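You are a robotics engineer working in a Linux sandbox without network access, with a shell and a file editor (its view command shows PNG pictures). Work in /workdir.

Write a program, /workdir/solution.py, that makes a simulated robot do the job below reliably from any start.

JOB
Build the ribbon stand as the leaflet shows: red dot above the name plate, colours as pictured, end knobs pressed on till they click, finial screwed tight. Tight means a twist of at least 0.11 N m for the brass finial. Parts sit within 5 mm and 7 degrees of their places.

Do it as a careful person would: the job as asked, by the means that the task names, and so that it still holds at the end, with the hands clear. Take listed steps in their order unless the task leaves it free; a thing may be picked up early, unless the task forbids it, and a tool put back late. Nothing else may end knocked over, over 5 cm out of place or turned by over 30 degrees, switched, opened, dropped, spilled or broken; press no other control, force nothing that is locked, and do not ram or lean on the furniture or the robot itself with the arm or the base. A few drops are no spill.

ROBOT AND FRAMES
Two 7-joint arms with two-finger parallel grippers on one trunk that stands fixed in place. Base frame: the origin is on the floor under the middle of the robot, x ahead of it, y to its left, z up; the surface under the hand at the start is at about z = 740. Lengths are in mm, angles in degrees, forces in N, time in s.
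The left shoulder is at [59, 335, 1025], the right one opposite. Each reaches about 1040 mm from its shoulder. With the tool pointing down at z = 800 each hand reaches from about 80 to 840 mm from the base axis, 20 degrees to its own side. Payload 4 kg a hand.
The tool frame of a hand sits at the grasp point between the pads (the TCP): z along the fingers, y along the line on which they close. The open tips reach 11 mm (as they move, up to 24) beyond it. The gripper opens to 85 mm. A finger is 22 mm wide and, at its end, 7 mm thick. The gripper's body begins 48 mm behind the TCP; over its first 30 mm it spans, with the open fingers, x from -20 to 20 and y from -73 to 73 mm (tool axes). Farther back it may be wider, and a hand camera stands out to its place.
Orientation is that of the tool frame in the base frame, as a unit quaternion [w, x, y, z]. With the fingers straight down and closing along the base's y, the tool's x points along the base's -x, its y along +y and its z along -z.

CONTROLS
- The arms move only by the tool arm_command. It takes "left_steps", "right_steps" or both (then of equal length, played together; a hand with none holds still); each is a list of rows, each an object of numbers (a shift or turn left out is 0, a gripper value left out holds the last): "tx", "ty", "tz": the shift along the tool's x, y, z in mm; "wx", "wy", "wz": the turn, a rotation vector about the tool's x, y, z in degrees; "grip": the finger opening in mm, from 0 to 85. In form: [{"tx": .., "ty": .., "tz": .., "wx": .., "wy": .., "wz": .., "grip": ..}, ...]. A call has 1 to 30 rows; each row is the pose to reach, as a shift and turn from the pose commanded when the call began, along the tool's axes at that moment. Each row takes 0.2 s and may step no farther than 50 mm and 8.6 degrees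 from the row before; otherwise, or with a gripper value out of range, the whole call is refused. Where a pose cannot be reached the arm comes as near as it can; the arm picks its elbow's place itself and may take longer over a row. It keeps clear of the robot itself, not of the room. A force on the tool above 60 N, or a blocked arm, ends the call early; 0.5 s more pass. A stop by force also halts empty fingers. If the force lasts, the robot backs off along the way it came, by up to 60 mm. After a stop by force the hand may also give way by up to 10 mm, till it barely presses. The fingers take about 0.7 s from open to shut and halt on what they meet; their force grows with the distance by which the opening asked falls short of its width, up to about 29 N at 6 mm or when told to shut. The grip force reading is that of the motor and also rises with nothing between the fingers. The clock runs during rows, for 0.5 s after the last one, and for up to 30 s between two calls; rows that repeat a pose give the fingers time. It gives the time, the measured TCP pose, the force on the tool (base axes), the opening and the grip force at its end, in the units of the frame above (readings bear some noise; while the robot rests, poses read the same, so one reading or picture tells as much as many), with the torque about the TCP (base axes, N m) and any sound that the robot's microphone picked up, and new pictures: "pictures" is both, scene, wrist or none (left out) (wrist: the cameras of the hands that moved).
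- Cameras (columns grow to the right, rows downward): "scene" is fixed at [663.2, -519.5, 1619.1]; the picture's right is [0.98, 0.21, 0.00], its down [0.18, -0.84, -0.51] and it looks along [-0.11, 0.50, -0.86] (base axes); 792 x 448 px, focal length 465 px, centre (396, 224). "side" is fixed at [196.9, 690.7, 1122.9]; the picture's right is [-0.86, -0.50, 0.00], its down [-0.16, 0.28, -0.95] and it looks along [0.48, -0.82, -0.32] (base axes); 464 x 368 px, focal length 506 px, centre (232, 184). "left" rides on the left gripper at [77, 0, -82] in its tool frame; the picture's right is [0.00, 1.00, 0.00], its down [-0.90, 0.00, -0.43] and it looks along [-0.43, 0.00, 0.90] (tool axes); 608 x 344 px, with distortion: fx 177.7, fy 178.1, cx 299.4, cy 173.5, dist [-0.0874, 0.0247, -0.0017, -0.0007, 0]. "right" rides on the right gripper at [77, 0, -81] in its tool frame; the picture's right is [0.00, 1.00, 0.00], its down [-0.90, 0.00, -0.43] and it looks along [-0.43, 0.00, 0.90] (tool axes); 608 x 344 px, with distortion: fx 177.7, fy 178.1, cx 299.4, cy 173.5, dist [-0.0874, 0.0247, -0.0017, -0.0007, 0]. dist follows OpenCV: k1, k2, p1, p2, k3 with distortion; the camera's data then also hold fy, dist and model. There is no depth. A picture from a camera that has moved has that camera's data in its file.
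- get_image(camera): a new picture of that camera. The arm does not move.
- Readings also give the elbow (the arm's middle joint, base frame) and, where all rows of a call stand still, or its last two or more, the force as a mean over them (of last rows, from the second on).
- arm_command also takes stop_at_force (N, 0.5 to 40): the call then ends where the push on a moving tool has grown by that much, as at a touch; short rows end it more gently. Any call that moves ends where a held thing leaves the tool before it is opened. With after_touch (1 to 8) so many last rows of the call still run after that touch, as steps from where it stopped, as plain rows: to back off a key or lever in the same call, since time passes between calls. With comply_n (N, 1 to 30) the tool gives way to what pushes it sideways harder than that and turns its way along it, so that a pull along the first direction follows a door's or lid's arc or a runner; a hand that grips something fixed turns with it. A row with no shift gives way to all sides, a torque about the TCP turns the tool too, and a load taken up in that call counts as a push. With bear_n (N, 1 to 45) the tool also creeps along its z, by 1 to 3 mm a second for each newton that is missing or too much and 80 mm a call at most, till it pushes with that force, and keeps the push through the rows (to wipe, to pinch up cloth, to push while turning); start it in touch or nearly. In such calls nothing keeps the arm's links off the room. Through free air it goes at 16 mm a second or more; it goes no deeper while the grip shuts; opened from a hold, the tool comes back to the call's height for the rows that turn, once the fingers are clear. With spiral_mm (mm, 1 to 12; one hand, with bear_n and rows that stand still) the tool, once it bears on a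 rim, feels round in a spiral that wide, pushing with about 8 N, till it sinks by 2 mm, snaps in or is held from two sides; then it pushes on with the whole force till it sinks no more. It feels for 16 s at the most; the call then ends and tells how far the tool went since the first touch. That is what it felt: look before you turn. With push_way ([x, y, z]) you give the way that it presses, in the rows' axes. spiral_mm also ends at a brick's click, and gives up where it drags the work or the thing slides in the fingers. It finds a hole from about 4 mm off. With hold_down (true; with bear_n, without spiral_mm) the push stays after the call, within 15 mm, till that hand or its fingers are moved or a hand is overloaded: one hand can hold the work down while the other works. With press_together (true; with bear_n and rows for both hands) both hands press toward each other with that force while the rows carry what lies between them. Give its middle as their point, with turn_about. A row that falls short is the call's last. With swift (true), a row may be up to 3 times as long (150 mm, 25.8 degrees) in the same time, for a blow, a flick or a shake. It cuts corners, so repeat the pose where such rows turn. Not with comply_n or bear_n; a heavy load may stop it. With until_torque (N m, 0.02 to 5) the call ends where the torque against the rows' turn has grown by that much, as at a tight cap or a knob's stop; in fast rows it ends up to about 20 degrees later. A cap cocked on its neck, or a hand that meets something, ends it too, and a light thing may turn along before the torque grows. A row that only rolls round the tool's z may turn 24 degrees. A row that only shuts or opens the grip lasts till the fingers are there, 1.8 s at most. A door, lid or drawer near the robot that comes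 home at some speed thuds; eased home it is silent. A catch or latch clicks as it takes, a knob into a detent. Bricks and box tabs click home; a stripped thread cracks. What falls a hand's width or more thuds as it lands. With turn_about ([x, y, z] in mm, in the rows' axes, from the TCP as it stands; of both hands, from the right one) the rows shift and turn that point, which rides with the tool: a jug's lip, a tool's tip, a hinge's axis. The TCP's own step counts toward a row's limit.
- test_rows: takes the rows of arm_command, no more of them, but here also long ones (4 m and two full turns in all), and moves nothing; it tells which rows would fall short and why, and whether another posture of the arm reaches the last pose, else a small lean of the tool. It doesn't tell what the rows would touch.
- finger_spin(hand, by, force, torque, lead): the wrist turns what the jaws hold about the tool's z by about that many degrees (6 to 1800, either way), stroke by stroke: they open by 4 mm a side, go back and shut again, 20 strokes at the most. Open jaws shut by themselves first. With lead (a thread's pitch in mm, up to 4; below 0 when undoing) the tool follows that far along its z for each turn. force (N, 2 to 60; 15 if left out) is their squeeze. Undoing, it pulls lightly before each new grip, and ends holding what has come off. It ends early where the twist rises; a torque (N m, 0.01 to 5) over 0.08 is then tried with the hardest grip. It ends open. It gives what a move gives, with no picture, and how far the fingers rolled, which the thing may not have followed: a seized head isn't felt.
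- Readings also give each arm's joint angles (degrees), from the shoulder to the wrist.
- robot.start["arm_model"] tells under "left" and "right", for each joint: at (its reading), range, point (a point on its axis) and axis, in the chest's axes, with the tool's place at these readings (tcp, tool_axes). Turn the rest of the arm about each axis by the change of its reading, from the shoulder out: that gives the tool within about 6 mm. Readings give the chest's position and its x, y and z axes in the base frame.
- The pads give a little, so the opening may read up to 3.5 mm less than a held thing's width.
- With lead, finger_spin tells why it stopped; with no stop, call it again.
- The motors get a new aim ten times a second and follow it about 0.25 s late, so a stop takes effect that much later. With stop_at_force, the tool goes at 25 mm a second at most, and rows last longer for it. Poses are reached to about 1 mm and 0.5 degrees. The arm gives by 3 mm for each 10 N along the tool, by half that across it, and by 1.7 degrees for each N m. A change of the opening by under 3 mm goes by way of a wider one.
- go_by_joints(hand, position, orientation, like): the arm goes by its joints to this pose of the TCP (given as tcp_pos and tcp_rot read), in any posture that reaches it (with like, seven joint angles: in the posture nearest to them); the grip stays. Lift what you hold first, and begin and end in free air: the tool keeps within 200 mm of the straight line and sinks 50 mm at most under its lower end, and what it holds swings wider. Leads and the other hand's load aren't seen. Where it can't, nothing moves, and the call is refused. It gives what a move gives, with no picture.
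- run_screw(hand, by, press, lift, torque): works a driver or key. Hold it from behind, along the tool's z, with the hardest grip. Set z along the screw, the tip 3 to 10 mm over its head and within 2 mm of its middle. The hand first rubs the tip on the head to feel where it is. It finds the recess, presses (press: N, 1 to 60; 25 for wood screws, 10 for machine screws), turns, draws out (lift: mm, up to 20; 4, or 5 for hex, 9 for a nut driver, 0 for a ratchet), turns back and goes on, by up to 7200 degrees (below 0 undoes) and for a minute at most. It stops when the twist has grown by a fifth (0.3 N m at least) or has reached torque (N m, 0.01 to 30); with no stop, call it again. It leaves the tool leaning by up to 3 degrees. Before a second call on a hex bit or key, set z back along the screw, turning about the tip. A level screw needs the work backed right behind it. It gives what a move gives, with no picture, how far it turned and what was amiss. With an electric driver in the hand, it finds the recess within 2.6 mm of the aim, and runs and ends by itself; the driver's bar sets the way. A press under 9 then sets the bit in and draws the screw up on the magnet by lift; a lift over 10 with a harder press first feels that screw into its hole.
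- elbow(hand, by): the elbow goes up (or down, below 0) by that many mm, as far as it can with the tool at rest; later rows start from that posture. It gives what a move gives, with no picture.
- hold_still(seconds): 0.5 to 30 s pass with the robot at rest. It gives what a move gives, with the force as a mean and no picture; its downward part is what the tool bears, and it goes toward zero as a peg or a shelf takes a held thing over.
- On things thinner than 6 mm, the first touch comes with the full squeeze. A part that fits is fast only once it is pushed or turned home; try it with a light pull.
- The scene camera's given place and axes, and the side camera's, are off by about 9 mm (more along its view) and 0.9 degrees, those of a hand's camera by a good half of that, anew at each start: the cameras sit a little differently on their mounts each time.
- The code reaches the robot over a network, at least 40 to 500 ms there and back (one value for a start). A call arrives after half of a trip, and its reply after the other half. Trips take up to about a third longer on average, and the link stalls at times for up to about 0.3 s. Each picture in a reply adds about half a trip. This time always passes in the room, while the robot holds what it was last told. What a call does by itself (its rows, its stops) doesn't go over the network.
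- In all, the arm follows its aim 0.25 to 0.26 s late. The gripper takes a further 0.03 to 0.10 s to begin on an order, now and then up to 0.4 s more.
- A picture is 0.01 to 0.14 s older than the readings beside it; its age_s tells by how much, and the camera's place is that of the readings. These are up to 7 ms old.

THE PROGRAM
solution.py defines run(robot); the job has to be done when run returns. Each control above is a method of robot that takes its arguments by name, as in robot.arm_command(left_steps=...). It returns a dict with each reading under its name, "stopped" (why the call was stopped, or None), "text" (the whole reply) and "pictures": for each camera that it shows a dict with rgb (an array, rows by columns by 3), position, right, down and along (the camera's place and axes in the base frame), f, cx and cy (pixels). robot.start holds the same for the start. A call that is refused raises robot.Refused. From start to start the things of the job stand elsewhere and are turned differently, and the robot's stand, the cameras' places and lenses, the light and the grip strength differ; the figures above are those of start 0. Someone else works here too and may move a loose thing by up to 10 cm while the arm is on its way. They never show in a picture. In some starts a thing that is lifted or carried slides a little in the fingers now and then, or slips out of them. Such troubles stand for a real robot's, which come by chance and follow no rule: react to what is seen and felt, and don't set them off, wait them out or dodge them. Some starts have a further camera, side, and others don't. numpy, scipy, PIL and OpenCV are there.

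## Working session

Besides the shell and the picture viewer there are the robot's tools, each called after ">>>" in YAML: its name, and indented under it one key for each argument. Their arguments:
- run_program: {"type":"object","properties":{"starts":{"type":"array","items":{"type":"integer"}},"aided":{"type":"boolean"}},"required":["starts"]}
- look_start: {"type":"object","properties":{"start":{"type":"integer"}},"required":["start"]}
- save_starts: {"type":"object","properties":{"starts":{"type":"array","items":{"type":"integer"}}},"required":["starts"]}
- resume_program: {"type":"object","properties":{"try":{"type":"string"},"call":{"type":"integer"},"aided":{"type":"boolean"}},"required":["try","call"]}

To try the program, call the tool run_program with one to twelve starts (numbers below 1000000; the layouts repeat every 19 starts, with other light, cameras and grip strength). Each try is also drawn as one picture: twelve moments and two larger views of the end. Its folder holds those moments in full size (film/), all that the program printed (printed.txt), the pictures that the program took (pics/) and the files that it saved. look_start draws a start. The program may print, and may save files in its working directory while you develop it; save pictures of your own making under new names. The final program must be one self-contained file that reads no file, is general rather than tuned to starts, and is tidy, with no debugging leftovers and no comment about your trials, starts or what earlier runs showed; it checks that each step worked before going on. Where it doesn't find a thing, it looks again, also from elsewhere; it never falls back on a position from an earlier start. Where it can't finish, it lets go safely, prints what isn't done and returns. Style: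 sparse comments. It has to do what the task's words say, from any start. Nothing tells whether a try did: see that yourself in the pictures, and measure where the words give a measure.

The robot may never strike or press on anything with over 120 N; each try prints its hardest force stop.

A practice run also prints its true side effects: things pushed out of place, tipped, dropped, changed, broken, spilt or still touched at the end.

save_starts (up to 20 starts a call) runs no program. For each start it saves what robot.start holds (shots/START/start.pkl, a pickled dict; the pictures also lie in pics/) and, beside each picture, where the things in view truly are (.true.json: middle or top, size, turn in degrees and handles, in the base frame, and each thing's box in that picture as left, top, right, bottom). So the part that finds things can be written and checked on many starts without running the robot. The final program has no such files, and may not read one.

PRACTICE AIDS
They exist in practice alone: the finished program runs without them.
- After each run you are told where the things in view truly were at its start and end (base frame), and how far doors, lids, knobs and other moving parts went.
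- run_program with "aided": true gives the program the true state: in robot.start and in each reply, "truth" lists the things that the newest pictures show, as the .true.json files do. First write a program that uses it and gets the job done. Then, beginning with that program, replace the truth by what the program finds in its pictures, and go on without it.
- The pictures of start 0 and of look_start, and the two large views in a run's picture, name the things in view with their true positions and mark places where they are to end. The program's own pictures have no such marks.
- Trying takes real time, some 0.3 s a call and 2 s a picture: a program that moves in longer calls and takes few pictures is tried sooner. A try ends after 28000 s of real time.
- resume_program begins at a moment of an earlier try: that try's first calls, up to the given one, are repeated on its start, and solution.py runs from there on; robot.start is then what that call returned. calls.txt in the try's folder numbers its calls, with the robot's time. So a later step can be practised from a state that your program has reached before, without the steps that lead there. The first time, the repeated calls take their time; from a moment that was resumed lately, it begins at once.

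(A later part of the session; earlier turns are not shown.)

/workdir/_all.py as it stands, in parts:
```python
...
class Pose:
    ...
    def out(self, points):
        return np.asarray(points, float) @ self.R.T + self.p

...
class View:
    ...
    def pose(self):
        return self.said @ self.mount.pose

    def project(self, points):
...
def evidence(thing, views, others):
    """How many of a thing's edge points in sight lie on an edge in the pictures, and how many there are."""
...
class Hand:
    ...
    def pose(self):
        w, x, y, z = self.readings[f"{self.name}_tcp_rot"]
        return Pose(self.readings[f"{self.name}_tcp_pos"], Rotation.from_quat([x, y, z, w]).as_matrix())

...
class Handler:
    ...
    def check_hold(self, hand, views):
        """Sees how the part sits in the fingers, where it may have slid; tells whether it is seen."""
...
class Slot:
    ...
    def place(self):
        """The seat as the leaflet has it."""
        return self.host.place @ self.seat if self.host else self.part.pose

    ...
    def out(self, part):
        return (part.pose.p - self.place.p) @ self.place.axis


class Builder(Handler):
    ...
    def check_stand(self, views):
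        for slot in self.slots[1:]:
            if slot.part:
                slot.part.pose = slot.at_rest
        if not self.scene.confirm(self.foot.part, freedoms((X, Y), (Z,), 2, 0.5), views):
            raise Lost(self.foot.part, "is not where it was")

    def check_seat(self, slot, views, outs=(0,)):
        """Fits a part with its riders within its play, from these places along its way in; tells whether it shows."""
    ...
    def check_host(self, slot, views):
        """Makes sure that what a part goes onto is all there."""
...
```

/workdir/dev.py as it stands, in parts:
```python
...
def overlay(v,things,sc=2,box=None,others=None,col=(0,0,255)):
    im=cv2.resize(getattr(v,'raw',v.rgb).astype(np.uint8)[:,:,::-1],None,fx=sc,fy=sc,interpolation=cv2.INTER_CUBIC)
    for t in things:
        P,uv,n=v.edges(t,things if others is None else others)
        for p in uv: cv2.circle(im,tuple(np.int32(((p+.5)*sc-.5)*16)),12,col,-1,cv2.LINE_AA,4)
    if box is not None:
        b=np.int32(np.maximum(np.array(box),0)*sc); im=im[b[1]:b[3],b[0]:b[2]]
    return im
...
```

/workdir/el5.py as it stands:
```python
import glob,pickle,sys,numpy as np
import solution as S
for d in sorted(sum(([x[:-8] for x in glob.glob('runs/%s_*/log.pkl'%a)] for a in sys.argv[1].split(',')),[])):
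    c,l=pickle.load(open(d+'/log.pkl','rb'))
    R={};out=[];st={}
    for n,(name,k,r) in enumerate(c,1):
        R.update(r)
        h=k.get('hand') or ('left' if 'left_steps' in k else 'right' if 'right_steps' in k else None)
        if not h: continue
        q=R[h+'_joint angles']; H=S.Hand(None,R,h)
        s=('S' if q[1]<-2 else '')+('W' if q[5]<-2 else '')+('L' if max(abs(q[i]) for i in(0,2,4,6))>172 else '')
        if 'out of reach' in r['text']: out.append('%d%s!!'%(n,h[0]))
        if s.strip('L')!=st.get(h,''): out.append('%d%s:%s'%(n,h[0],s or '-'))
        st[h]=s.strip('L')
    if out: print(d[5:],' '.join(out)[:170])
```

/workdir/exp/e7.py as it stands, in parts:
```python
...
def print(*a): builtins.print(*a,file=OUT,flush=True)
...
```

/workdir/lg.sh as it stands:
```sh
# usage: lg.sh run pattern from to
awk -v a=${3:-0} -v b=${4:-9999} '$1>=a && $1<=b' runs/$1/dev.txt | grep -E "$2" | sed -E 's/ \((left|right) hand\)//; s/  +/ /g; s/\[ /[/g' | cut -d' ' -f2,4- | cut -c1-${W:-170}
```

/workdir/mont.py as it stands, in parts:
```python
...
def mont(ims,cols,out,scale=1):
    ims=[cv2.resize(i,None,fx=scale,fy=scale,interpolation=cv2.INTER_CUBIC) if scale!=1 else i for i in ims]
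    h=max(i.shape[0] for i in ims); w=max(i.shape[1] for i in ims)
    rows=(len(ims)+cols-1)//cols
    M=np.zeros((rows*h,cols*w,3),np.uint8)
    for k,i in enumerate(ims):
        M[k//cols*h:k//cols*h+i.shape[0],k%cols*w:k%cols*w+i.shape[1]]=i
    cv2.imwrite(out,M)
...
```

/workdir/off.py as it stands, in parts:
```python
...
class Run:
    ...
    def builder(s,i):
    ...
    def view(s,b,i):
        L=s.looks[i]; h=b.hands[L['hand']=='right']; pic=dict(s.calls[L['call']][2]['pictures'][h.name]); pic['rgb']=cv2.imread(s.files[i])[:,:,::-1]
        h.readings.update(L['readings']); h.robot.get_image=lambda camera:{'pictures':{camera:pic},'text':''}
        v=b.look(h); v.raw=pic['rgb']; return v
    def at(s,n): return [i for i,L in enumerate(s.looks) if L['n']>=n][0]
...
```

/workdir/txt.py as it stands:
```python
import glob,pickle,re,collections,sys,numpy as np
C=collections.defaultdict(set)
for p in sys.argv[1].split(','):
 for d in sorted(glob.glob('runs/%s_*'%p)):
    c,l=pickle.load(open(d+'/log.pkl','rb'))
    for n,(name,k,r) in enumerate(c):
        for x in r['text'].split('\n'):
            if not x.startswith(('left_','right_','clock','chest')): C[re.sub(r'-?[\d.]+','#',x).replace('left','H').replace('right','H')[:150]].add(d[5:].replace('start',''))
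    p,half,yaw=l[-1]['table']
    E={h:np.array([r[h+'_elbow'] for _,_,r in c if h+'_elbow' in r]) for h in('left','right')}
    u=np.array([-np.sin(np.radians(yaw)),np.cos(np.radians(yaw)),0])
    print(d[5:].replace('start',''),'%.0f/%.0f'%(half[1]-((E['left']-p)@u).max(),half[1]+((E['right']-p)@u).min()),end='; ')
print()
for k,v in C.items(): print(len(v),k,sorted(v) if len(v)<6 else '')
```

```bash
cd /workdir; python3 txt.py 022; python3 el3.py 022 | tail -1; python3 el5.py 022; for d in runs/022_*; do echo -n "${d#runs/022_start}: unwind $(grep -c 'go_by_joints<park' $d/dev.txt) again $(grep -c AGAIN $d/dev.txt) picks $(grep -c PICK $d/dev.txt) ref $(grep -c REFUSED $d/dev.txt); "; done
```

```text
022_120 193/76; 022_122 213/85; 022_123 160/111; 022_124 124/85; 022_128 66/133; 022_129 148/120; 022_131 93/151; 022_132 81/195; 022_138 164/89; 022_140 93/82; 022_145 212/66; 022_147 97/115; 
12 H joints allow a turn about the tool's z of: [#, #] 
12 taken 
12 stopped in row # (H hand): the force on the tool changed by as much as was asked; the commanded pose now lies on the row's line, as far along as the t 
12 fingers rolled: # 
12 strokes: # 
12 stopped: the twist at the wrist rose to the torque asked for 
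12 heard: snap 
2 stopped in row # (H hand): the held thing H the tool; the commanded pose is now the measured one ['022_132', '022_145']
1 heard: thud ['022_140']
planned margin [ 60.898  68.766 124.333 168.662 290.868] true [ 66.1   81.04 119.18 176.13 315.1 ] swivel [-69.839 -20.269   7.982  35.351  49.718]
022_start120 122r:S 123r:- 298l:S 299l:- 328r:S 329r:- 383r:S 384r:- 500r:S 524r:- 525r:S 527r:- 547r:S 548r:- 570r:S 571r:- 595r:S 596r:- 614r:S 615r:- 633r:S 634r:- 652r:S 653r:-
022_start122 56l:S 57l:- 72l:S 73l:- 83l:S 84l:- 96l:S 97l:- 110r:S 114r:- 124r:S 125r:- 154l:S 155l:- 182r:S 183r:- 244l:S 245l:- 277r:S 278r:- 308l:S 330l:- 334l:S 351r:S 352r:- 371
022_start124 338r:S 339r:-
022_start128 57r:S 58r:- 85l:S 88l:- 99l:S 100l:- 113l:S 114l:- 130r:S 131r:- 157l:S 158l:- 184r:S 185r:- 270r:S 271r:- 298l:S 324l:- 338r:S 339r:- 364l:S 365l:- 396r:S 397r:- 476r:S 
022_start129 103l:S 104l:- 115l:S 116l:- 132r:S 135r:- 282l:S 283l:- 339l:S 340l:- 505r:S 506r:-
022_start132 137l:S 139l:SW 152l:S 154l:- 170r:S 171r:- 324l:S 325l:- 355r:S 356r:- 385l:S 386l:-
022_start138 106r:S 107r:- 133l:S 134l:- 135r:S 136r:- 147l:S 148l:- 159l:S 160l:- 183r:S 184r:- 279r:S 280r:- 308l:S 309l:- 339r:S 340r:- 367l:S 368l:- 516r:S 517r:-
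022_start140 71r:S 72r:-
022_start145 57r:S 58r:- 91l:S 92l:- 109l:S 121l:- 133l:S 136l:- 140l:S 141l:- 154l:S 155l:- 173l:S 174l:- 184r:S 185r:- 211l:S 212l:- 227l:S 228l:- 238r:S 239r:- 254r:S 255r:- 270r:S
022_start147 55r:S 56r:- 83l:S 99l:- 112l:S 113l:- 129r:S 130r:- 155l:S 156l:- 182r:S 183r:- 272r:S 273r:- 301l:S 326l:- 339r:S 340r:- 365l:S 366l:- 394r:S 395r:- 450r:S 451r:- 468r:S
120: unwind 1 again 1 picks 16 ref 0; 122: unwind 2 again 0 picks 14 ref 0; 123: unwind 0 again 1 picks 14 ref 0; 124: unwind 0 again 0 picks 15 ref 0; 128: unwind 1 again 1 picks 14 ref 0; 129: unwind 0 again 0 picks 15 ref 0; 131: unwind 0 again 0 picks 16 ref 0; 132: unwind 0 again 0 picks 16 ref 0; 138: unwind 0 again 1 picks 15 ref 0; 140: unwind 0 again 0 picks 17 ref 0; 145: unwind 1 again 3 picks 15 ref 0; 147: unwind 1 again 0 picks 14 ref 0; 
```

```bash
cd /workdir && n=$(grep "did not stay on" runs/022_start140/dev.txt | awk '{print $1}' | head -1); W=170 sh lg.sh 022_start140 . $((n-22)) $((n)) | grep -v "pic \|raise_elbow"; W=170 sh lg.sh 022_start140 'REFIND|PICK' $n $((n+80)); grep -h PICK runs/022_start124/dev.txt | awk '{printf "%s %s %s;", $4,$5,$6}'; echo;  grep -h PICK runs/022_start120/dev.txt | awk '{printf "%s %s %s;", $4,$5,$6}'; echo;  grep -h PICK runs/022_start145/dev.txt | awk '{printf "%s %s %s %s;", $4,$5,$6,$7}'
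```

```text
498 l move<travel<watch [472.5 104.4 998.3] n8 off [0.8 -1. -1.1] 0.4 el 1 F [-0.6 -0.4 -0.1] w 85.2 
499 r grip<mount<do [582.9 -13.5 974.2] n2 off [0.1 0.1 0.2] 0.2 el 70 F [-0.9 0.2 -0.2] w 29.0 
501 confirm foot True agree 0.78/409 moved 0.3 0.5 
501 seat arm for the pink spool True agree 0.42/78 out -1.1 
501 hold knob agree 0.72/126 moved 5.0 0.5 
502 r move<offer<mount [579.2 -10.7 938. ] n7 off [-0.6 0.5 0.6] 0.3 el 69 F [-0.7 -0.1 -0.6] w 29.0 
502 load 
503 r feel<offer<mount [580. 2.3 936.8] n5 off [0.1 0.5 -0.4] 0.3 el 68 F [0.4 0. -0.8] w 29.0 
504 r feel<slide<push_home [579.8 16.9 936.6] n23 off [-0.4 -18.6 0.2] 0.0 el 67 F [-0.4 -2.2 1.3] w 29.0 row 14: FSTOP 
505 r wiggle<push_home<offer [580.1 17.7 936.4] n28 off [0.3 0.8 -0.2] 0.2 el 66 F [-1.5 -3.3 -0.6] w 29.0 
506 r move<shift<wiggle [579.1 17.3 936.7] n3 off [-0.3 1. 0.4] 0.1 el 66 F [0.1 -1.7 -0.1] w 29.0 
506 load 
507 r feel<slide<push_home [579.6 17.9 936.1] n13 off [0.2 -17.4 -0.1] 0.3 el 65 F [-0.7 -1.4 0.6] w 29.0 row 5: FSTOP 
508 r wiggle<push_home<offer [579.8 17.9 936.6] n28 off [0.2 0. 0.5] 0.1 el 64 F [-0.8 -2.3 -0.4] w 29.0 
509 r move<shift<wiggle [579.3 17.2 936.8] n3 off [-0.1 0.3 0.6] 0.1 el 62 F [0.3 -2.2 -0.6] w 29.0 
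509 load 
510 r feel<slide<push_home [580.6 17.5 936.6] n13 off [1.1 -18.1 0.4] 0.2 el 63 F [-0.6 -2.8 0.2] w 29.0 row 5: FSTOP 
511 r grip<let_go<release [580.5 18.5 936.9] n2 off [-0.1 1. 0.3] 0.1 el 63 F [-0.8 -0.2 -0.2] w 52.2 ['heard: thud']
512 r move<shift<release [579.8 -46.9 937.2] n9 off [-0.4 0.1 0.5] 0.2 el 67 F [-0.7 0.2 0.3] w 51.7 
514 confirm foot True agree 0.80/446 moved 0.2 0.0 
514 seat knob for the pink spool False agree 0.05/127 out -0.0 
515 r move<travel<park [437.7 -226.7 1012.3] n18 off [-0. 0.3 -0.4] 0.4 el 55 F [-0.8 0.3 -0.1] w 51.7 
516 r move<travel<park [390.3 -470. 1109.4] n14 off [0.3 -0. -0.6] 0.4 el 47 F [0. 0.6 -0.3] w 51.7 
517 l move<travel<look_from [494.8 146.2 961.4] n6 off [0.9 0.2 -0.3] 0.4 el 12 F [-0.1 -0.9 -0.4] w 85.2 
519 l move<travel<look_from [452.2 79.5 974.9] n7 off [-0.4 0.7 0.2] 0.3 el 4 F [-0.1 -0.3 0.4] w 85.2 
520 confirm foot True agree 0.80/422 moved 0.4 0.1 
520 seat knob for the pink spool False agree 0.03/153 out -0.0 
520 TROUBLE the knob did not stay on
541 REFIND knob True [663.3 -9.6 754. ] [1. 0.1 0. ] 
541 PICK knob right grip 10 [652.9 -10.9 753.6]
foot left grip;post left grip;finial right grip;arm left grip;arm right grip;arm left grip;arm right grip;red spool right;gold spool left;blue spool right;pink spool left;knob right grip;knob left grip;knob right grip;knob left grip;
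foot left grip;foot right grip;post left grip;finial left grip;arm left grip;arm right grip;arm left grip;arm right grip;red spool right;gold spool left;blue spool right;pink spool left;knob right grip;knob left grip;knob right grip;knob left grip;
post left grip 0;finial right grip 0;arm right grip 0;arm left grip 0;arm right grip 0;arm left grip 0;red spool left grip;gold spool right grip;blue spool left grip;pink spool right grip;knob left grip 0;knob right grip 0;knob left grip 0;knob left grip 0;knob right grip 0;
```

```bash
cd /workdir && for s in 124 120 145; do echo == $s; grep -E "=====|AGAIN" runs/022_start$s/dev.txt | awk '{printf "%s %s %s %s;", $1,$4,$(NF-1),($3=="AGAIN"?"AGAIN":"")}'; echo; done; grep -h "hold knob" runs/02[02]_*/dev.txt | awk '{split($6,a,"/"); printf "%s:%s ", a[1], $8}' | tr ' ' '\n' | sort | head -20 | tr '\n' ' '; echo; cat hold.py | head -50; ls *.py | tr '\n' ' '
```

```text
== 124
44 foot ===== ;62 post ===== ;86 finial ===== ;129 arm pink ;153 arm blue ;180 arm gold ;207 arm red ;236 red red ;264 gold gold ;294 blue blue ;322 pink pink ;353 knob red ;382 knob gold ;415 knob blue ;445 knob pink ;489 finial ===== ;507 finial ===== ;525 finial ===== ;543 finial ===== ;561 finial ===== ;579 finial ===== ;597 finial ===== ;
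== 120
45 foot ===== ;65 foot ===== ;82 post ===== ;108 finial ===== ;148 arm pink ;171 arm pink AGAIN;197 arm blue ;224 arm gold ;253 arm red ;283 red red ;311 gold gold ;341 blue blue ;367 pink pink ;399 knob red ;428 knob gold ;456 knob blue ;483 knob pink ;534 knob pink ;554 pink pink ;558 knob pink ;577 knob gold ;583 knob pink ;602 knob pink ;621 knob pink ;640 knob pink ;659 knob pink ;
== 145
44 foot ===== ;44 post ===== ;69 post AGAIN AGAIN;96 finial ===== ;138 arm pink ;168 arm blue ;197 arm gold ;222 arm red ;251 red red ;286 gold gold ;313 blue blue ;345 pink pink ;373 knob red ;401 knob gold ;436 knob gold AGAIN;458 knob blue ;545 knob blue ;572 knob pink ;628 finial ===== ;643 finial ===== ;647 pink pink ;661 finial ===== ;665 pink pink ;669 pink pink AGAIN;700 finial ===== ;
0.34:2.2 0.35:0.2 0.36:0.1 0.38:0.1 0.40:1.0 0.41:0.2 0.42:0.2 0.42:2.5 0.45:0.2 0.45:0.8 0.46:0.3 0.47:0.4 0.47:1.2 0.50:0.1 0.50:0.1 0.50:0.1 0.51:0.1 0.51:0.2 0.51:0.3 0.51:0.4 
from off import *
import re,collections
K=int(sys.argv[1]); rng=np.random.default_rng(K); res=collections.defaultdict(list); t0=time.process_time(); N=0
for d in runs('016,017')[K::2]:
    R=Run(d); L=open(d+'/dev.txt').read().split('\n')
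    for k,l in enumerate(L):
        m=re.match(r' *(\d+) +\S+ hold (.*) agree',l)
        if not m or m[2]=='foot': continue
        n=int(m[1]); i=R.at(n); ids=[j for j in (i-1,i) if R.looks[j]['n']>=n-1]
        if 'start11' in d and m[2]=='post': continue
        if rng.random()>0.9 and not (m[2]=='knob' and '017_start4' in d): continue
        b=R.builder(i); V=[R.view(b,j) for j in ids]; h=[h for h in b.hands if h.load][0]; part=h.load; t=R.true(i,part); p0=part.pose
        try:
            if len(ids)>1: b.check_stand(V)
        except Trouble: pass
        for size in (0,1):
            x,y,z=h.pose.R.T; a=rng.uniform(0,360); r=size*rng.uniform(4,13)
            if size and norm(p0.out(part.shape.length/2*Z)-t['centre'])>4: continue
            part.pose=p0.turned(turn(size*rng.normal(0,4)*y),h.pose.p).shifted(r*(cos(a)*x+sin(a)*z)); h.hold=h.pose.inverse()@part.pose
            ok=b.check_hold(h,V); E=part.middle-t['centre']; e=max(norm(across(E,part.pose.axis))*1.3,abs(E@part.pose.axis)/3); N+=1
            res[part.shape.name,size,len(ids)].append(ok and e<2.6)
            if not(ok and e<2.6) and len(ids)>1: print(d[14:],n,part,size,ok,'r %.0f across %.1f along %.1f'%(r,norm(across(E,part.pose.axis)),E@part.pose.axis),'ag %.2f'%agreement(part,V,b.scene.besides(part)))
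print({k:'%d/%d'%(sum(v),len(v)) for k,v in sorted(res.items())},'%.2f s each'%((time.process_time()-t0)/N))
_all.py ag.py cover.py dev.py devwrap.py ed.py el.py el2.py el3.py el4.py el5.py ev.py geo.py hold.py hunt.py last.py lost.py mock.py mont.py off.py push.py slips.py solution.py stock.py t.py t2.py tl.py txt.py 
```

```bash
cd /workdir && W=150 sh lg.sh 022_start124 'seat|confirm' 480 512; echo; W=150 sh lg.sh 022_start120 'seat|confirm' 525 560 | grep -E "pink|gold|False"; echo; W=150 sh lg.sh 022_start145 . 60 96 | grep -v "pic \|raise_elbow\|load\|<travel"; W=150 sh lg.sh 022_start145 'seat' 620 720 | grep -E "finial|seat pink"
```

```text
489 seat finial False agree 0.00/2 out 0.0 
489 seat red spool True agree 0.69/337 out 0.1 
489 seat gold spool True agree 0.60/322 out 0.8 
489 seat blue spool True agree 0.64/253 out 0.4 
489 seat pink spool True agree 0.56/230 out 0.5 
489 seat knob for the red spool True agree 0.82/142 out 0.6 
489 seat knob for the gold spool True agree 0.79/132 out 0.5 
489 seat knob for the blue spool True agree 0.66/127 out 0.3 
489 seat knob for the pink spool True agree 0.61/134 out 0.4 
493 confirm foot True agree 0.54/109 moved 0.5 0.4 
493 seat finial True agree 0.59/196 out -0.0 
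507 seat finial False agree 0.05/1 out 0.0 
507 seat red spool True agree 0.70/316 out 0.2 
507 seat gold spool True agree 0.71/315 out 0.6 
507 seat blue spool True agree 0.60/257 out 0.1 
507 seat pink spool True agree 0.51/227 out 0.6 
507 seat knob for the red spool True agree 0.75/137 out 0.7 
507 seat knob for the gold spool True agree 0.82/129 out -0.0 
507 seat knob for the blue spool True agree 0.72/127 out 0.6 
507 seat knob for the pink spool True agree 0.61/131 out -0.1 
511 confirm foot True agree 0.57/108 moved 0.5 0.2 
511 seat finial True agree 0.59/197 out 0.0 

534 seat gold spool True agree 0.61/330 out 0.2 
534 seat pink spool True agree 0.66/244 out 1.1 
534 seat knob for the gold spool True agree 0.79/140 out 0.5 
534 seat knob for the pink spool True agree 0.72/77 out -7.3 
538 seat knob for the pink spool True agree 0.59/138 out -0.3 
554 seat gold spool True agree 0.66/347 out 0.1 
554 seat pink spool True agree 0.49/258 out 3.6 
554 seat knob for the gold spool True agree 0.73/138 out 0.4 
554 seat knob for the pink spool True agree 0.72/78 out -7.5 
558 seat pink spool True agree 0.59/213 out 0.9 

60 l grip<mount<do [439.6 119.6 991.2] n2 off [-0.7 0.8 0.1] 0.2 el 7 F [-0.7 -0.6 -1.4] w 28.0 
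62 confirm foot True agree 0.69/444 moved 0.4 0.1 
62 hold post agree 0.85/184 moved 1.1 0.5 
63 l move<offer<mount [440.4 118.3 984.6] n3 off [-0.1 -0. 0.3] 0.2 el 11 F [-0.5 0.3 -1.1] w 28.0 
64 l feel<offer<mount [440.5 118. 970.5] n5 off [0. -0.3 -0.8] 0.2 el 7 F [0.3 0.2 -1.9] w 28.0 
65 l feel<slide<push_home [440.8 118.5 936.3] n29 off [0.3 0.3 13.6] 0.2 el 6 F [-0.5 0.4 0. ] w 28.0 row 24: FSTOP 
66 l grip<let_go<release [440.8 118.4 936.3] n2 off [0. -0.1 0. ] 0.0 el 6 F [-1.4 0. 0. ] w 52.9 
67 l move<shift<release [440.9 118.6 1001.6] n9 off [0.1 0.1 0.3] 0.0 el 10 F [0.3 0.6 0.4] w 52.9 
69 confirm foot True agree 0.74/410 moved 0.3 0.1 
69 seat post True agree 0.76/230 out 4.5 
69 AGAIN post
74 r grip<press_again<do [439.7 116.9 1005.5] n2 off [-0.1 -0.3 0.1] 0.1 el 50 F [0.2 -0.1 -0.1] w 52.5 
75 r move<grasp<press_again [440.6 117.1 985.6] n4 off [0.6 -0.1 0.2] 0.3 el 53 F [0.1 -0.1 0.3] w 52.1 
76 r feel<grasp<press_again [440.3 116.8 940.6] n11 off [0.3 -0.4 0.2] 0.2 el 55 F [0. -0.2 -0.1] w 52.1 
77 r grip<grasp<press_again [440.2 117. 941. ] n2 off [0. 0. 0.5] 0.5 el 56 F [0.1 -0.1 1. ] w 27.9 
78 r grip<press_again<do [440.1 117. 941. ] n2 off [-0.1 0. 0.2] 0.3 el 56 F [-0.3 -0.5 -0.2] w 27.9 
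79 r feel<slide<push_home [440. 117. 941.] n13 off [-0.1 0. 18.6] 0.1 el 56 F [-0.2 -0.3 -0.8] w 27.9 row 4: FSTOP 
80 r wiggle<push_home<press_again [440.2 116.6 940.9] n28 off [0.2 -0.4 -0.1] 0.1 el 57 F [-0.3 -0.7 3.5] w 27.9 
81 r move<shift<wiggle [440.1 116.4 940.9] n3 off [0.1 -0.2 -1.1] 0.1 el 56 F [-0.7 -0.1 0.7] w 27.9 
82 r feel<slide<push_home [440. 116.7 940.9] n13 off [-0. 0.2 17.9] 0.1 el 56 F [0.4 -0.1 0.5] w 27.9 row 3: FSTOP 
83 r wiggle<push_home<press_again [440.1 116.5 940.8] n28 off [0.1 -0.2 -0.1] 0.0 el 53 F [-0.1 0. 2.7] w 27.9 
84 r move<shift<wiggle [440.1 116.5 940.8] n3 off [0.1 -0.1 -1. ] 0.0 el 53 F [-1.1 0.7 2.9] w 27.9 
85 r feel<slide<push_home [440.1 116.6 940.8] n13 off [0. 0. 17.8] 0.0 el 54 F [-1.3 0. -0.1] w 27.9 row 4: FSTOP 
86 r grip<let_go<release [440.1 116.7 940.8] n2 off [0. 0.1 0. ] 0.0 el 55 F [0.4 0.1 0.2] w 52.6 
87 r move<shift<release [440.4 117.1 1006.4] n9 off [0.3 0.4 0.6] 0.1 el 49 F [0.5 -0.1 0.1] w 52.6 
93 l grip<look_from<close_views [330.7 31.6 881.8] n2 off [-0.7 0.8 -0.3] 0.1 el 57 F [0.2 0. 0.1] w 85.5 
96 confirm foot True agree 0.83/428 moved 1.8 0.0 
96 seat post True agree 0.83/379 out 1.0 
96 ===== finial
96 PICK finial right grip 0 [511.5 -33.2 740. ]
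628 seat finial False agree 0.13/92 out 0.0 
628 seat pink spool True agree 0.58/242 out -3.1 
632 seat finial True agree 0.65/234 out 1.4 
643 seat finial False agree 0.09/86 out 0.0 
643 seat pink spool True agree 0.53/194 out -3.8 
647 seat finial True agree 0.65/234 out 0.7 
651 seat pink spool True agree 0.46/205 out -1.9 
661 seat finial False agree 0.12/86 out 0.0 
661 seat pink spool True agree 0.57/193 out -3.9 
665 seat finial True agree 0.68/208 out 0.4 
669 seat pink spool True agree 0.61/237 out -3.1 
690 seat pink spool True agree 0.58/227 out -0.8 
700 seat finial False agree 0.17/88 out 0.0 
700 seat pink spool True agree 0.41/215 out 0.6 
704 seat finial True agree 0.69/234 out 1.0 
714 seat finial True agree 0.28/82 out -0.6 
714 seat pink spool True agree 0.48/228 out -0.4 
```

```bash
cd /workdir && cat off.py; cat src/c_view.py
```

```text
from dev import *
BY={s.name:s for s in(FOOT,POST,HOLDER,LEAFLET,ARM,SPOOL,KNOB,FINIAL)}
class Dummy:
    class Refused(Exception): pass
class Run:
    def __init__(s,d):
        s.d=d=d if '/' in d else '/workdir/runs/'+d; s.calls,s.looks=pickle.load(open(d+'/log.pkl','rb'))
        s.files=[f for f in sorted(glob.glob(d+'/pics/*.png'),key=lambda f:int(f.split('/')[-1].split('_')[0])) if '/000_' not in f]
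        s.who={};slot=None
        for l in open(d+'/dev.txt'):
            if '=====' in l: slot=l.split('=====')[1].strip()
            if '  pic ' in l: s.who[int(l.split('#')[1])]=(l.split()[4].split('<')[-1],slot)
    def builder(s,i):
        L=s.looks[i]; r=Dummy(); r.start=L['readings']; b=Builder(r)
        b.scene.things=T=[Thing(BY[n],Pose(p,R),c) for n,p,R,c in L['things']]
        p,half,yaw=L['table']; b.scene.table=Table(p[:2],2*half,yaw)
        for sl,k in zip(b.slots,L['slots']): sl.part=None if k is None else T[k]; sl.done=k is not None
        if 'hosts' in L:
            for t,k in zip(T,L['hosts']): t.host=None if k is None else T[k]
            for sl,f in zip(b.slots,L['fast']): sl.fast=f
            b.scene.missing=[Thing(BY[n],Pose(p,R),c) for n,p,R,c in L['missing']]
        else:
            for sl in b.slots[1:]:
                if sl.part: sl.part.host=sl.host.part; sl.fast=True
            for t in T:
                if t.shape is ARM and b.scene.one(HOLDER).distance(t.pose.p)<0: t.host=b.scene.one(HOLDER)
        for h,(k,p,R,lever) in zip(b.hands,L['hands']):
            h.mount.pose=Pose(p,R); h.mount.lever=lever
            if k is not None: h.load=T[k]; h.hold=h.pose.inverse()@h.load.pose; h.width=h.opening
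        return b
    def view(s,b,i):
        L=s.looks[i]; h=b.hands[L['hand']=='right']; pic=dict(s.calls[L['call']][2]['pictures'][h.name]); pic['rgb']=cv2.imread(s.files[i])[:,:,::-1]
        h.readings.update(L['readings']); h.robot.get_image=lambda camera:{'pictures':{camera:pic},'text':''}
        v=b.look(h); v.raw=pic['rgb']; return v
    def at(s,n): return [i for i,L in enumerate(s.looks) if L['n']>=n][0]
    def true(s,i,thing):
        nm={'arm':'spool arm','spool':'ribbon spool'}.get(thing.shape.name,thing.shape.name)
        L=[t for t in s.looks[i]['truth']+s.looks[i-1]['truth'] if nm in t['name']]
        return min(L,key=lambda t:norm(thing.middle-t['centre'])) if L else None
def runs(pat): return [d for p in pat.split(',') for d in sorted(glob.glob('/workdir/runs/%s_*'%p))]
# ---------------------------------------------------------------- seeing

# Tints against the table's: logs of red/green, blue/green and green, then their spreads.
TINTS = {"table": ((0, 0, 0), (0.09, 0.08, 0.9)), "iron": ((0.22, 0.02, -0.5), (0.09, 0.09, 0.55)),
         "white": ((0.24, 0, 0.65), (0.1, 0.12, 0.5)), "paper": ((0.24, -0.03, 0.55), (0.1, 0.12, 0.7)),
         "beech": ((0.4, -0.29, 0.35), (0.17, 0.2, 0.8)), "walnut": ((0.54, -0.26, 0), (0.2, 0.18, 1.1)),
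         "brass": ((0.45, -0.75, 0.1), (0.2, 0.33, 1.0)), "red": ((1.3, 0.15, -1.1), (0.7, 0.3, 1.2)),
         "gold": ((0.47, -0.65, -0.3), (0.2, 0.45, 1.0)), "blue": ((-0.25, 0.55, -0.6), (0.45, 0.35, 1.0)),
         "pink": ((0.6, 0.15, -0.2), (0.22, 0.15, 0.9)), "gloss": ((0.3, -0.04, 0.3), (0.11, 0.12, 0.6))}


def sample(image, pixels):
    flat = np.ascontiguousarray(pixels, np.float32).reshape(-1, 2)
    padded = np.zeros((len(flat) // 512 + 1, 512, 2), np.float32)
    padded.reshape(-1, 2)[:len(flat)] = flat
    values = cv2.remap(image, padded, None, cv2.INTER_LINEAR, borderMode=cv2.BORDER_REPLICATE)
    return values.reshape((-1,) + image.shape[2:])[:len(flat)].reshape(pixels.shape[:-1] + image.shape[2:])


class Mount:
    """How a camera truly sits, relative to where it is said to sit."""

    def __init__(self):
        self.pose, self.lever, self.ground = Pose(), None, None


class View:
    def __init__(self, picture, mount, blinds=(), tool=None):
        axes = np.array([picture["right"], picture["down"], picture["along"]], float).T
        self.said = Pose(picture["position"], Rotation.from_matrix(axes).as_matrix())
        if tool is not None:
            if mount.lever is None:
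                mount.lever = self.said.into(tool.p)
            self.said.p = tool.p - self.said.R @ mount.lever
        self.mount, self.blinds = mount, list(blinds)
        self.focal = vec(picture["f"], picture.get("fy", picture["f"]))
        self.centre = vec(picture["cx"], picture["cy"]) - 0.5
        self.lens = picture.get("dist", np.zeros(5))
        self.rgb = cv2.GaussianBlur(np.asarray(picture["rgb"], np.float32), (0, 0), 0.6)
        self.vivid = 2 * self.rgb - self.rgb.mean(-1, keepdims=True)
        self.size = vec(*self.rgb.shape[1::-1])
        self.tint, self.likenesses = None, {}

    @property
    def pose(self):
        return self.said @ self.mount.pose

    def project(self, points):
        local = self.pose.into(points)
        depth = np.maximum(local[..., 2], 0.2 * norm(local))
        x, y = local[..., 0] / depth, local[..., 1] / depth
        k1, k2, p1, p2, k3 = self.lens
        r = x * x + y * y
        gain = 1 + r * (k1 + r * (k2 + r * k3))
        bent = np.stack([x * gain + 2 * p1 * x * y + p2 * (r + 2 * x * x),
                         y * gain + 2 * p2 * x * y + p1 * (r + 2 * y * y)], -1)
        return np.where(local[..., 2:] > 5, bent * self.focal + self.centre, -1e3)

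    def shows(self, points, others=(), border=4):
        pixels = self.project(points)
        shown = np.all((pixels > border) & (pixels < self.size - 1 - border), -1)
        eye = self.pose.p
        for things, grow in ((self.blinds, 1.5), (others, 0.5)):
            for thing in things:
                shown[shown] = ~thing.hides(eye, points[shown], grow)
        return shown

    def balance(self, points):
        """Takes the commonest tint at these points of the table as the one to compare with."""
        red, green, blue = cv2.split(np.log(self.rgb + 6))
        tint = cv2.merge([red - green, blue - green, green])
        if len(points) > 60 or self.mount.ground is None:
            found = sample(tint, self.project(points))
            ground = np.median(found, 0)
            for _ in range(6):
                off = norm((found - ground)[:, :2])
                ground = np.median(found[off <= np.median(off)], 0)
            self.mount.ground = ground
        self.tint = tint - self.mount.ground

    def nearness(self, tint, spread):
        return 1 / (1 + norm((self.tint - np.float32(tint)) / np.float32(spread)) ** 4)

    def likeness(self, tints):
        """A picture of how much each pixel looks like one of these tints."""
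        for name in set(tints) - set(self.likenesses):
            self.likenesses[name] = self.nearness(*TINTS[name])
        return np.max([self.likenesses[name] for name in tints], 0)

    def edges(self, thing, others=()):
        """A thing's edge points in sight, with their pixels and their normals in the picture."""
        points, tangents = thing.edges(self.pose.p)
        shown = self.shows(points, [other for other in others if other is not thing])
        points, tangents = points[shown], tangents[shown]
        pixels = self.project(points)
        along = unit(self.project(points + 0.2 * tangents) - pixels)
        return points, pixels, along[:, ::-1] * (1, -1)

    def steps(self, pixels, normals, reach):
        """Offset along each normal to the likeliest step in colour, and that step's strength."""
        offsets = np.arange(-reach - 1, reach + 1.01, 0.5)
        strip = sample(self.vivid, pixels[:, None] + offsets[:, None] * normals[:, None])
        rise = norm(strip[:, 2:] - strip[:, :-2])
        before, here, after = rise[:, :-2], rise[:, 1:-1], rise[:, 2:]
        strength = here / np.sqrt(strip[:, 2:-2].mean(-1) + 20) * ((here >= before) & (here > after))
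        merit = np.sqrt(np.minimum(strength, 4)) * np.exp(-0.7 * (offsets[2:-2] / reach) ** 2)
        best = np.arange(len(pixels)), merit.argmax(1)
        bend = np.minimum(before[best] - 2 * here[best] + after[best], -1e-6)
        fraction = np.clip((before[best] - after[best]) / (2 * bend), -0.5, 0.5)
        return offsets[2:-2][best[1]] + 0.5 * fraction, strength[best]


def evidence(thing, views, others):
    """How many of a thing's edge points in sight lie on an edge in the pictures, and how many there are."""
    hits = count = 0
    for view in views:
        points, pixels, normals = view.edges(thing, others)
        if len(points):
            slack = max(1.0, 0.8 * view.focal[0] / norm(thing.middle - view.pose.p))
            miss, strength = view.steps(pixels, normals, 1.5)
            at = pixels + miss[:, None] * normals
            over, along = (norm(sample(view.vivid, at + v) - sample(view.vivid, at - v))
                           for v in (0.7 * normals, normals[:, ::-1] * (0.7, -0.7)))
            hits += np.sum(np.clip((strength - 0.25) / 0.4, 0, 1) * (abs(miss) < slack) * (along < 0.45 * over))
            count += len(points)
    return hits, count


def agreement(thing, views, others):
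    hits, count = evidence(thing, views, others)
    return hits / max(count, 20)


def merit(thing, views, others):
    return np.dot(evidence(thing, views, others), (1, -0.4))


def freedoms(shifts=(), turns=(), mm=30.0, degrees=30.0, lever=(0, 0, 0)):
    """Columns of the motions that a fit may use, each as long as is likely."""
    columns = [np.r_[mm * v, 0, 0, 0] for v in shifts]
    columns += [np.radians(degrees) * np.r_[cross(v, lever), v] for v in turns]
    return np.array(columns).reshape(-1, 6).T


def fit(bodies, views, others=(), reaches=(5, 3, 2, 1.5), mounts=()):
    """Moves bodies, each (things, freedoms), and camera mounts till the edges match the views."""
    slack = freedoms((X, Y, Z), (X, Y, Z), 6, 1.5)
    starts = np.cumsum([0] + [free.shape[1] for _, free in bodies] + [6] * len(mounts))
    others = list(others) + [t for things, _ in bodies for t in things if t not in others]
    total = np.zeros(starts[-1])
    for reach in reaches:
        slopes, misses, trusts = [], [], []
        for view, (k, (things, free)) in itertools.product(views, enumerate(bodies)):
            points, pixels, normals = map(np.vstack, zip(*[view.edges(t, others) for t in things]))
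            if len(points) < 4:
                continue
            miss, strength = view.steps(pixels, normals, reach)
            pull = np.stack([((view.project(points + 0.1 * v) - pixels) * normals).sum(1) / 0.1
                             for v in (X, Y, Z)], 1)
            slope = np.zeros((len(points), len(total)))
            slope[:, starts[k]:starts[k + 1]] = np.hstack([pull, np.cross(points - things[0].middle, pull)]) @ free
            if view.mount in mounts:
                at, camera = starts[len(bodies) + mounts.index(view.mount)], view.pose
                twist = np.cross(points - camera.p, pull)
                slope[:, at:at + 6] = -np.hstack([pull @ camera.R, twist @ camera.R]) @ slack
            slopes.append(slope)
            misses.append(miss)
            trusts.append(np.clip((strength - 0.3) / 1.7, 0, 1))
        if not slopes:
            return
        slope, miss, trust = np.vstack(slopes), np.concatenate(misses), np.concatenate(trusts)
        step = np.zeros(len(total))
        for spread in reach * vec(1, 0.6, 0.4, 0.3, 0.25, 0.25):
            weighed = slope.T * (trust / (1 + ((miss - slope @ step) / spread) ** 2))
            step = np.linalg.solve(weighed @ slope + np.eye(len(total)), weighed @ miss - total)
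        total += step
        for k, (things, free) in enumerate(bodies):
            motion, about = free @ step[starts[k]:starts[k + 1]], things[0].middle
            for thing in things:
                thing.pose = thing.pose.turned(turn(np.degrees(motion[3:])), about).shifted(motion[:3])
        for mount, at in zip(mounts, starts[len(bodies):]):
            motion = slack @ step[at:at + 6]
            mount.pose = mount.pose @ Pose(motion[:3], turn(np.degrees(motion[3:])))
```

```bash
cd /workdir && cat dev.py | head -70; cat mont.py
```

```text
import glob,pickle,sys,time
SRC=''.join(open(f).read() for f in sorted(glob.glob('/workdir/src/*.py')))
open('/workdir/_all.py','w').write(SRC)
from _all import *
import _all
from mont import mont
np.set_printoptions(precision=2,suppress=True,linewidth=200)
SH={'foot':FOOT,'post':POST,'spool arm':ARM,'ribbon spool':SPOOL,'knob':KNOB,'finial':FINIAL,'holder':HOLDER}
NAME={id(v):k for k,v in SH.items()}
def true_things(T):
    out=[]
    for t in T:
        for k,s in SH.items():
            if k in t['name'] and t['tilt']<3:
                th=Thing(s,Pose(vec(*t['centre'][:2],t['foot_top_z'][0]),turn(t['yaw']*Z)),t['name'].split()[1] if s is SPOOL else None); out.append(th)
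    return out
def tcp(st,h):
    q=st[h+'_tcp_rot']; return Pose(st[h+'_tcp_pos'],Rotation.from_quat([q[1],q[2],q[3],q[0]]).as_matrix())
def mkview(e,mounts):
    v=View(e['pic'],mounts[e['cam']],[gripper(tcp(e['state'],h),e['state'][h+'_grip_width']) for h in('left','right')],tcp(e['state'],e['cam']) if e['cam'] in('left','right') else None); v.raw=e['pic']['rgb']; return v
def overlay(v,things,sc=2,box=None,others=None,col=(0,0,255)):
    im=cv2.resize(getattr(v,'raw',v.rgb).astype(np.uint8)[:,:,::-1],None,fx=sc,fy=sc,interpolation=cv2.INTER_CUBIC)
    for t in things:
        P,uv,n=v.edges(t,things if others is None else others)
        for p in uv: cv2.circle(im,tuple(np.int32(((p+.5)*sc-.5)*16)),12,col,-1,cv2.LINE_AA,4)
    if box is not None:
        b=np.int32(np.maximum(np.array(box),0)*sc); im=im[b[1]:b[3],b[0]:b[2]]
    return im
def around(v,p,r):
    c=v.project(np.asarray(p,float)); return (c[0]-r,c[1]-r,c[0]+r,c[1]+r)
def ortho(v,pose,u,w,ur,wr,o,sc=4,grid=10):
    a,b=np.meshgrid(np.arange(ur[0],ur[1],1/sc),np.arange(wr[1],wr[0],-1/sc))
    im=sample(v.raw.astype(np.float32),v.project(pose.out(o+a[...,None]*u+b[...,None]*w))).astype(np.uint8)[:,:,::-1].copy()
    for x in np.arange(np.ceil(ur[0]/grid)*grid,ur[1],grid):
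        for y in np.arange(np.ceil(wr[0]/grid)*grid,wr[1],grid):
            c=(int(round((x-ur[0])*sc)),int(round((wr[1]-y)*sc))); cv2.drawMarker(im,c,(255,0,0),0,5,1)
            if x==np.ceil(ur[0]/grid)*grid: cv2.putText(im,str(int(y)),(0,c[1]-2),0,.35,(0,0,255))
    return im
SETS=sorted(glob.glob('/workdir/runs/007_*')+glob.glob('/workdir/runs/009_*'))
def dataset(d):
    L=pickle.load(open(d+'/log.pkl','rb'))
    mounts={c:Mount() for c in('left','right')}
    T={}
    for e in L:
        for t in e['truth'] or []: T[t['name'],round(t['centre'][0]/1),round(t['centre'][1]/1)]=t
    V=[mkview(e,mounts) for e in L if e['tag']=='survey']
    return V,true_things(T.values()),mounts,[t for t in T.values() if 'leaf' in t['name']]
import sys,pickle,cv2,numpy as np
def mont(ims,cols,out,scale=1):
    ims=[cv2.resize(i,None,fx=scale,fy=scale,interpolation=cv2.INTER_CUBIC) if scale!=1 else i for i in ims]
    h=max(i.shape[0] for i in ims); w=max(i.shape[1] for i in ims)
    rows=(len(ims)+cols-1)//cols
    M=np.zeros((rows*h,cols*w,3),np.uint8)
    for k,i in enumerate(ims):
        M[k//cols*h:k//cols*h+i.shape[0],k%cols*w:k%cols*w+i.shape[1]]=i
    cv2.imwrite(out,M)
if __name__=='__main__':
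    L=pickle.load(open(sys.argv[1]+'/log.pkl','rb'))
    sc=float(sys.argv[2]); cols=int(sys.argv[3])
    idx=[int(a) for a in sys.argv[4:]] or range(len(L))
    ims=[]
    for i in idx:
        im=L[i]['pic']['rgb'][:,:,::-1].copy(); cv2.putText(im,f"{i} {L[i]['tag']}",(5,15),0,.5,(0,0,255),1); ims.append(im)
    mont(ims,cols,'v/a.png',sc)
```

```bash
cd /workdir && cat > t.py <<'EOF'
from off import *
ims=[]
for run,n,name in (('022_start124',489,'finial'),('022_start120',534,'knob for the pink spool'),('022_start145',643,'finial')):
    R=Run(run); i=R.at(n); b=R.builder(i); V=[R.view(b,j) for j in range(i-3,i+1)]
    print([R.looks[j]['n'] for j in range(i-3,i+1)])
    b.check_stand(V); sl=[s for s in b.slots if s.name==name][0]
    b.check_seat(sl,V,(-5,0,5))
    for v in V:
        print(v.pose.p-b.post.pose.p, evidence(sl.part,[v],b.scene.things),end=' ')
        c=np.clip(v.project(sl.part.middle),65,v.size-65)
        ims.append(overlay(v,[sl.part],2.5,(c[0]-65,c[1]-65,c[0]+65,c[1]+65),b.scene.things))
    print()
mont(ims,4,'v/a.png')
EOF
python3 t.py
```

```text
[479, 481, 487, 489]
[-159.15   -3.23  204.99] (0, 0) [-155.15 -103.97  206.84] (np.float32(0.0), 2) [-170.85  112.52  204.01] (0, 0) [-172.85    0.22  203.9 ] (0, 0) 
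[521, 523, 532, 534]
[-174.04    6.35  212.36] (0, 0) [-173.2  -105.18  215.32] (0, 0) [-175.32   26.14  215.75] (np.float32(31.3726), 41) [-168.57  -10.19  213.11] (np.float32(23.0), 36) 
[635, 637, 640, 643]
[-182.02   22.01  211.54] (np.float32(5.0), 39) [-172.82  -13.75  210.79] (np.float32(2.8773594), 47) [-175.21    0.27  211.76] (0, 0) [-169.28 -113.7   212.12] (0, 0) 
```

View /workdir/v/a.png

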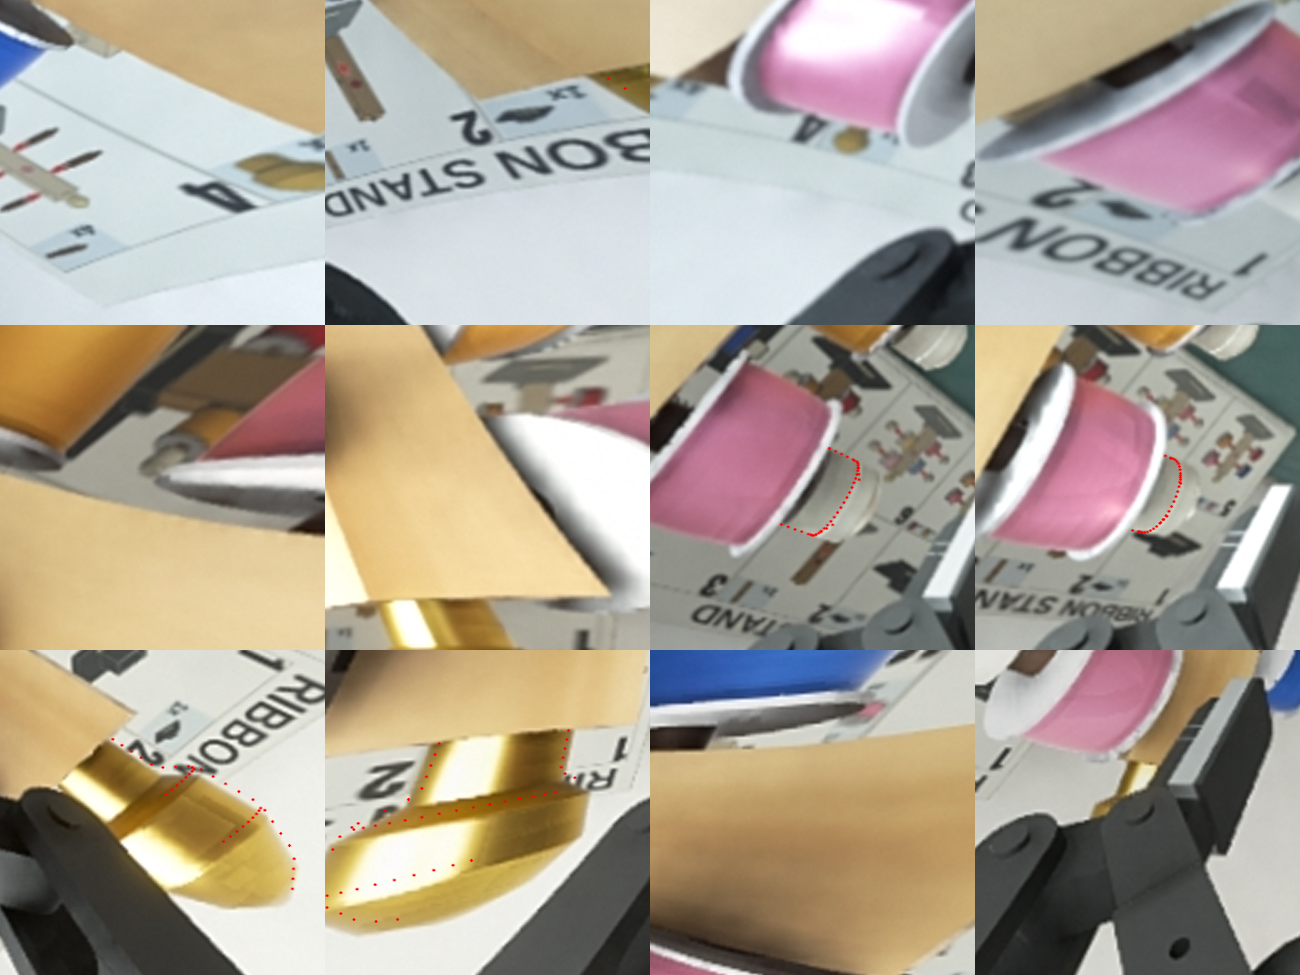

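```bash
cd /workdir && cat > t.py <<'EOF'
from off import *
ims=[]
R=Run('022_start140'); i=R.at(501); b=R.builder(i); V=[R.view(b,j) for j in (i-1,i)]
sl=b.slots[-1]; h=b.hands[1]; part=h.load; p0=part.pose
def show():
    for v in V:
        c=np.clip(v.project(p0.out(0*Z)),50,v.size-50)
        ims.append(overlay(v,[part,sl.host.part],4,(c[0]-50,c[1]-50,c[0]+50,c[1]+50),b.scene.things))
b.check_host(sl,V)
show()
b.check_hold(h,V); print((part.pose.p-p0.p)@h.pose.R,part.pose.p-p0.p,h.pose.R, [evidence(part,[v],b.scene.things) for v in V])
show()
for v in V:
    c=np.clip(v.project(p0.out(0*Z)),50,v.size-50)
    ims.append(overlay(v,[],4,(c[0]-50,c[1]-50,c[0]+50,c[1]+50),b.scene.things))
mont([ims[k] for k in (4,0,2,5,1,3)],3,'v/a.png')
print(part.pose.p,sl.place.p,sl.pose.p,sl.rock,h.pose.p)
EOF
python3 t.py; W=150 sh lg.sh 022_start140 . 484 498 | grep -v "pic \|raise_elbow\|load"
```

```text
[-2.56 -0.    4.34] [-0.02  5.04 -0.01] [[ 0.   -1.   -0.  ]
 [-0.51 -0.    0.86]
 [-0.86 -0.   -0.51]] [(np.float32(27.593897), 48), (np.float32(63.0), 78)]
[582.76  20.36 967.54] [581.41  49.57 934.  ] [580.39  50.71 931.02] 6.034242466711781 [582.9 -13.5 974.2]
484 l move<travel<park [390.6 470.5 1110.6] n14 off [0.6 0.5 0.6] 0.2 el 51 F [-0.2 -0.2 0.7] w 51.6 
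485 r move<travel<approach [305.2 26.1 829.5] n10 off [-0.2 0.4 0.2] 0.3 el 127 F [-0.5 -0.9 0.9] w 52.6 
487 r move<travel<approach [300.5 39.9 833.4] n5 off [0.3 -0.5 0.2] 0.3 el 62 F [0. 0.9 -0.2] w 52.6 
489 confirm knob True agree 1.00/66 moved 0.3 0.0 
490 r move<grasp<pick_up [299.2 40.6 812.3] n4 off [-0.7 0. -0.9] 0.4 el 16 F [-0.2 0.9 0. ] w 52.6 
491 r feel<grasp<pick_up [299.3 40.7 768.8] n10 off [-0.6 0.1 0.6] 0.2 el 28 F [-0.2 0.7 -0.1] w 52.6 
492 r grip<grasp<pick_up [299.3 40.6 768.9] n2 off [-0.3 -0. 0.4] 0.1 el 27 F [0.3 0.3 -0.9] w 29.0 
493 r pick_up<fetch<mount [299.6 41.5 834.4] n11 off [0.1 0.9 0.7] 0.1 el 16 F [-0.4 -0.6 -0.6] w 29.0 
494 r move<travel<mount [397.2 -12.3 980.7] n18 off [0.6 0.9 -0.5] 0.3 el 45 F [1.3 -0.2 1.2] w 29.0 
495 r move<travel<mount [583.5 -13.4 974.1] n17 off [1.4 0.5 0.1] 0.3 el 70 F [-0.2 -0.9 0.3] w 29.0 
496 l grip<watch<mount [390.8 470.3 1110.3] n2 off [0.5 0.1 0. ] 0.1 el 48 F [0.4 0. 0.2] w 85.2 
497 l move<travel<watch [387.7 323.3 1037.5] n8 off [-0.1 -0.5 -1.5] 0.1 el 47 F [0.4 -0.8 0.2] w 85.2 
498 l move<travel<watch [472.5 104.4 998.3] n8 off [0.8 -1. -1.1] 0.4 el 1 F [-0.6 -0.4 -0.1] w 85.2 
```

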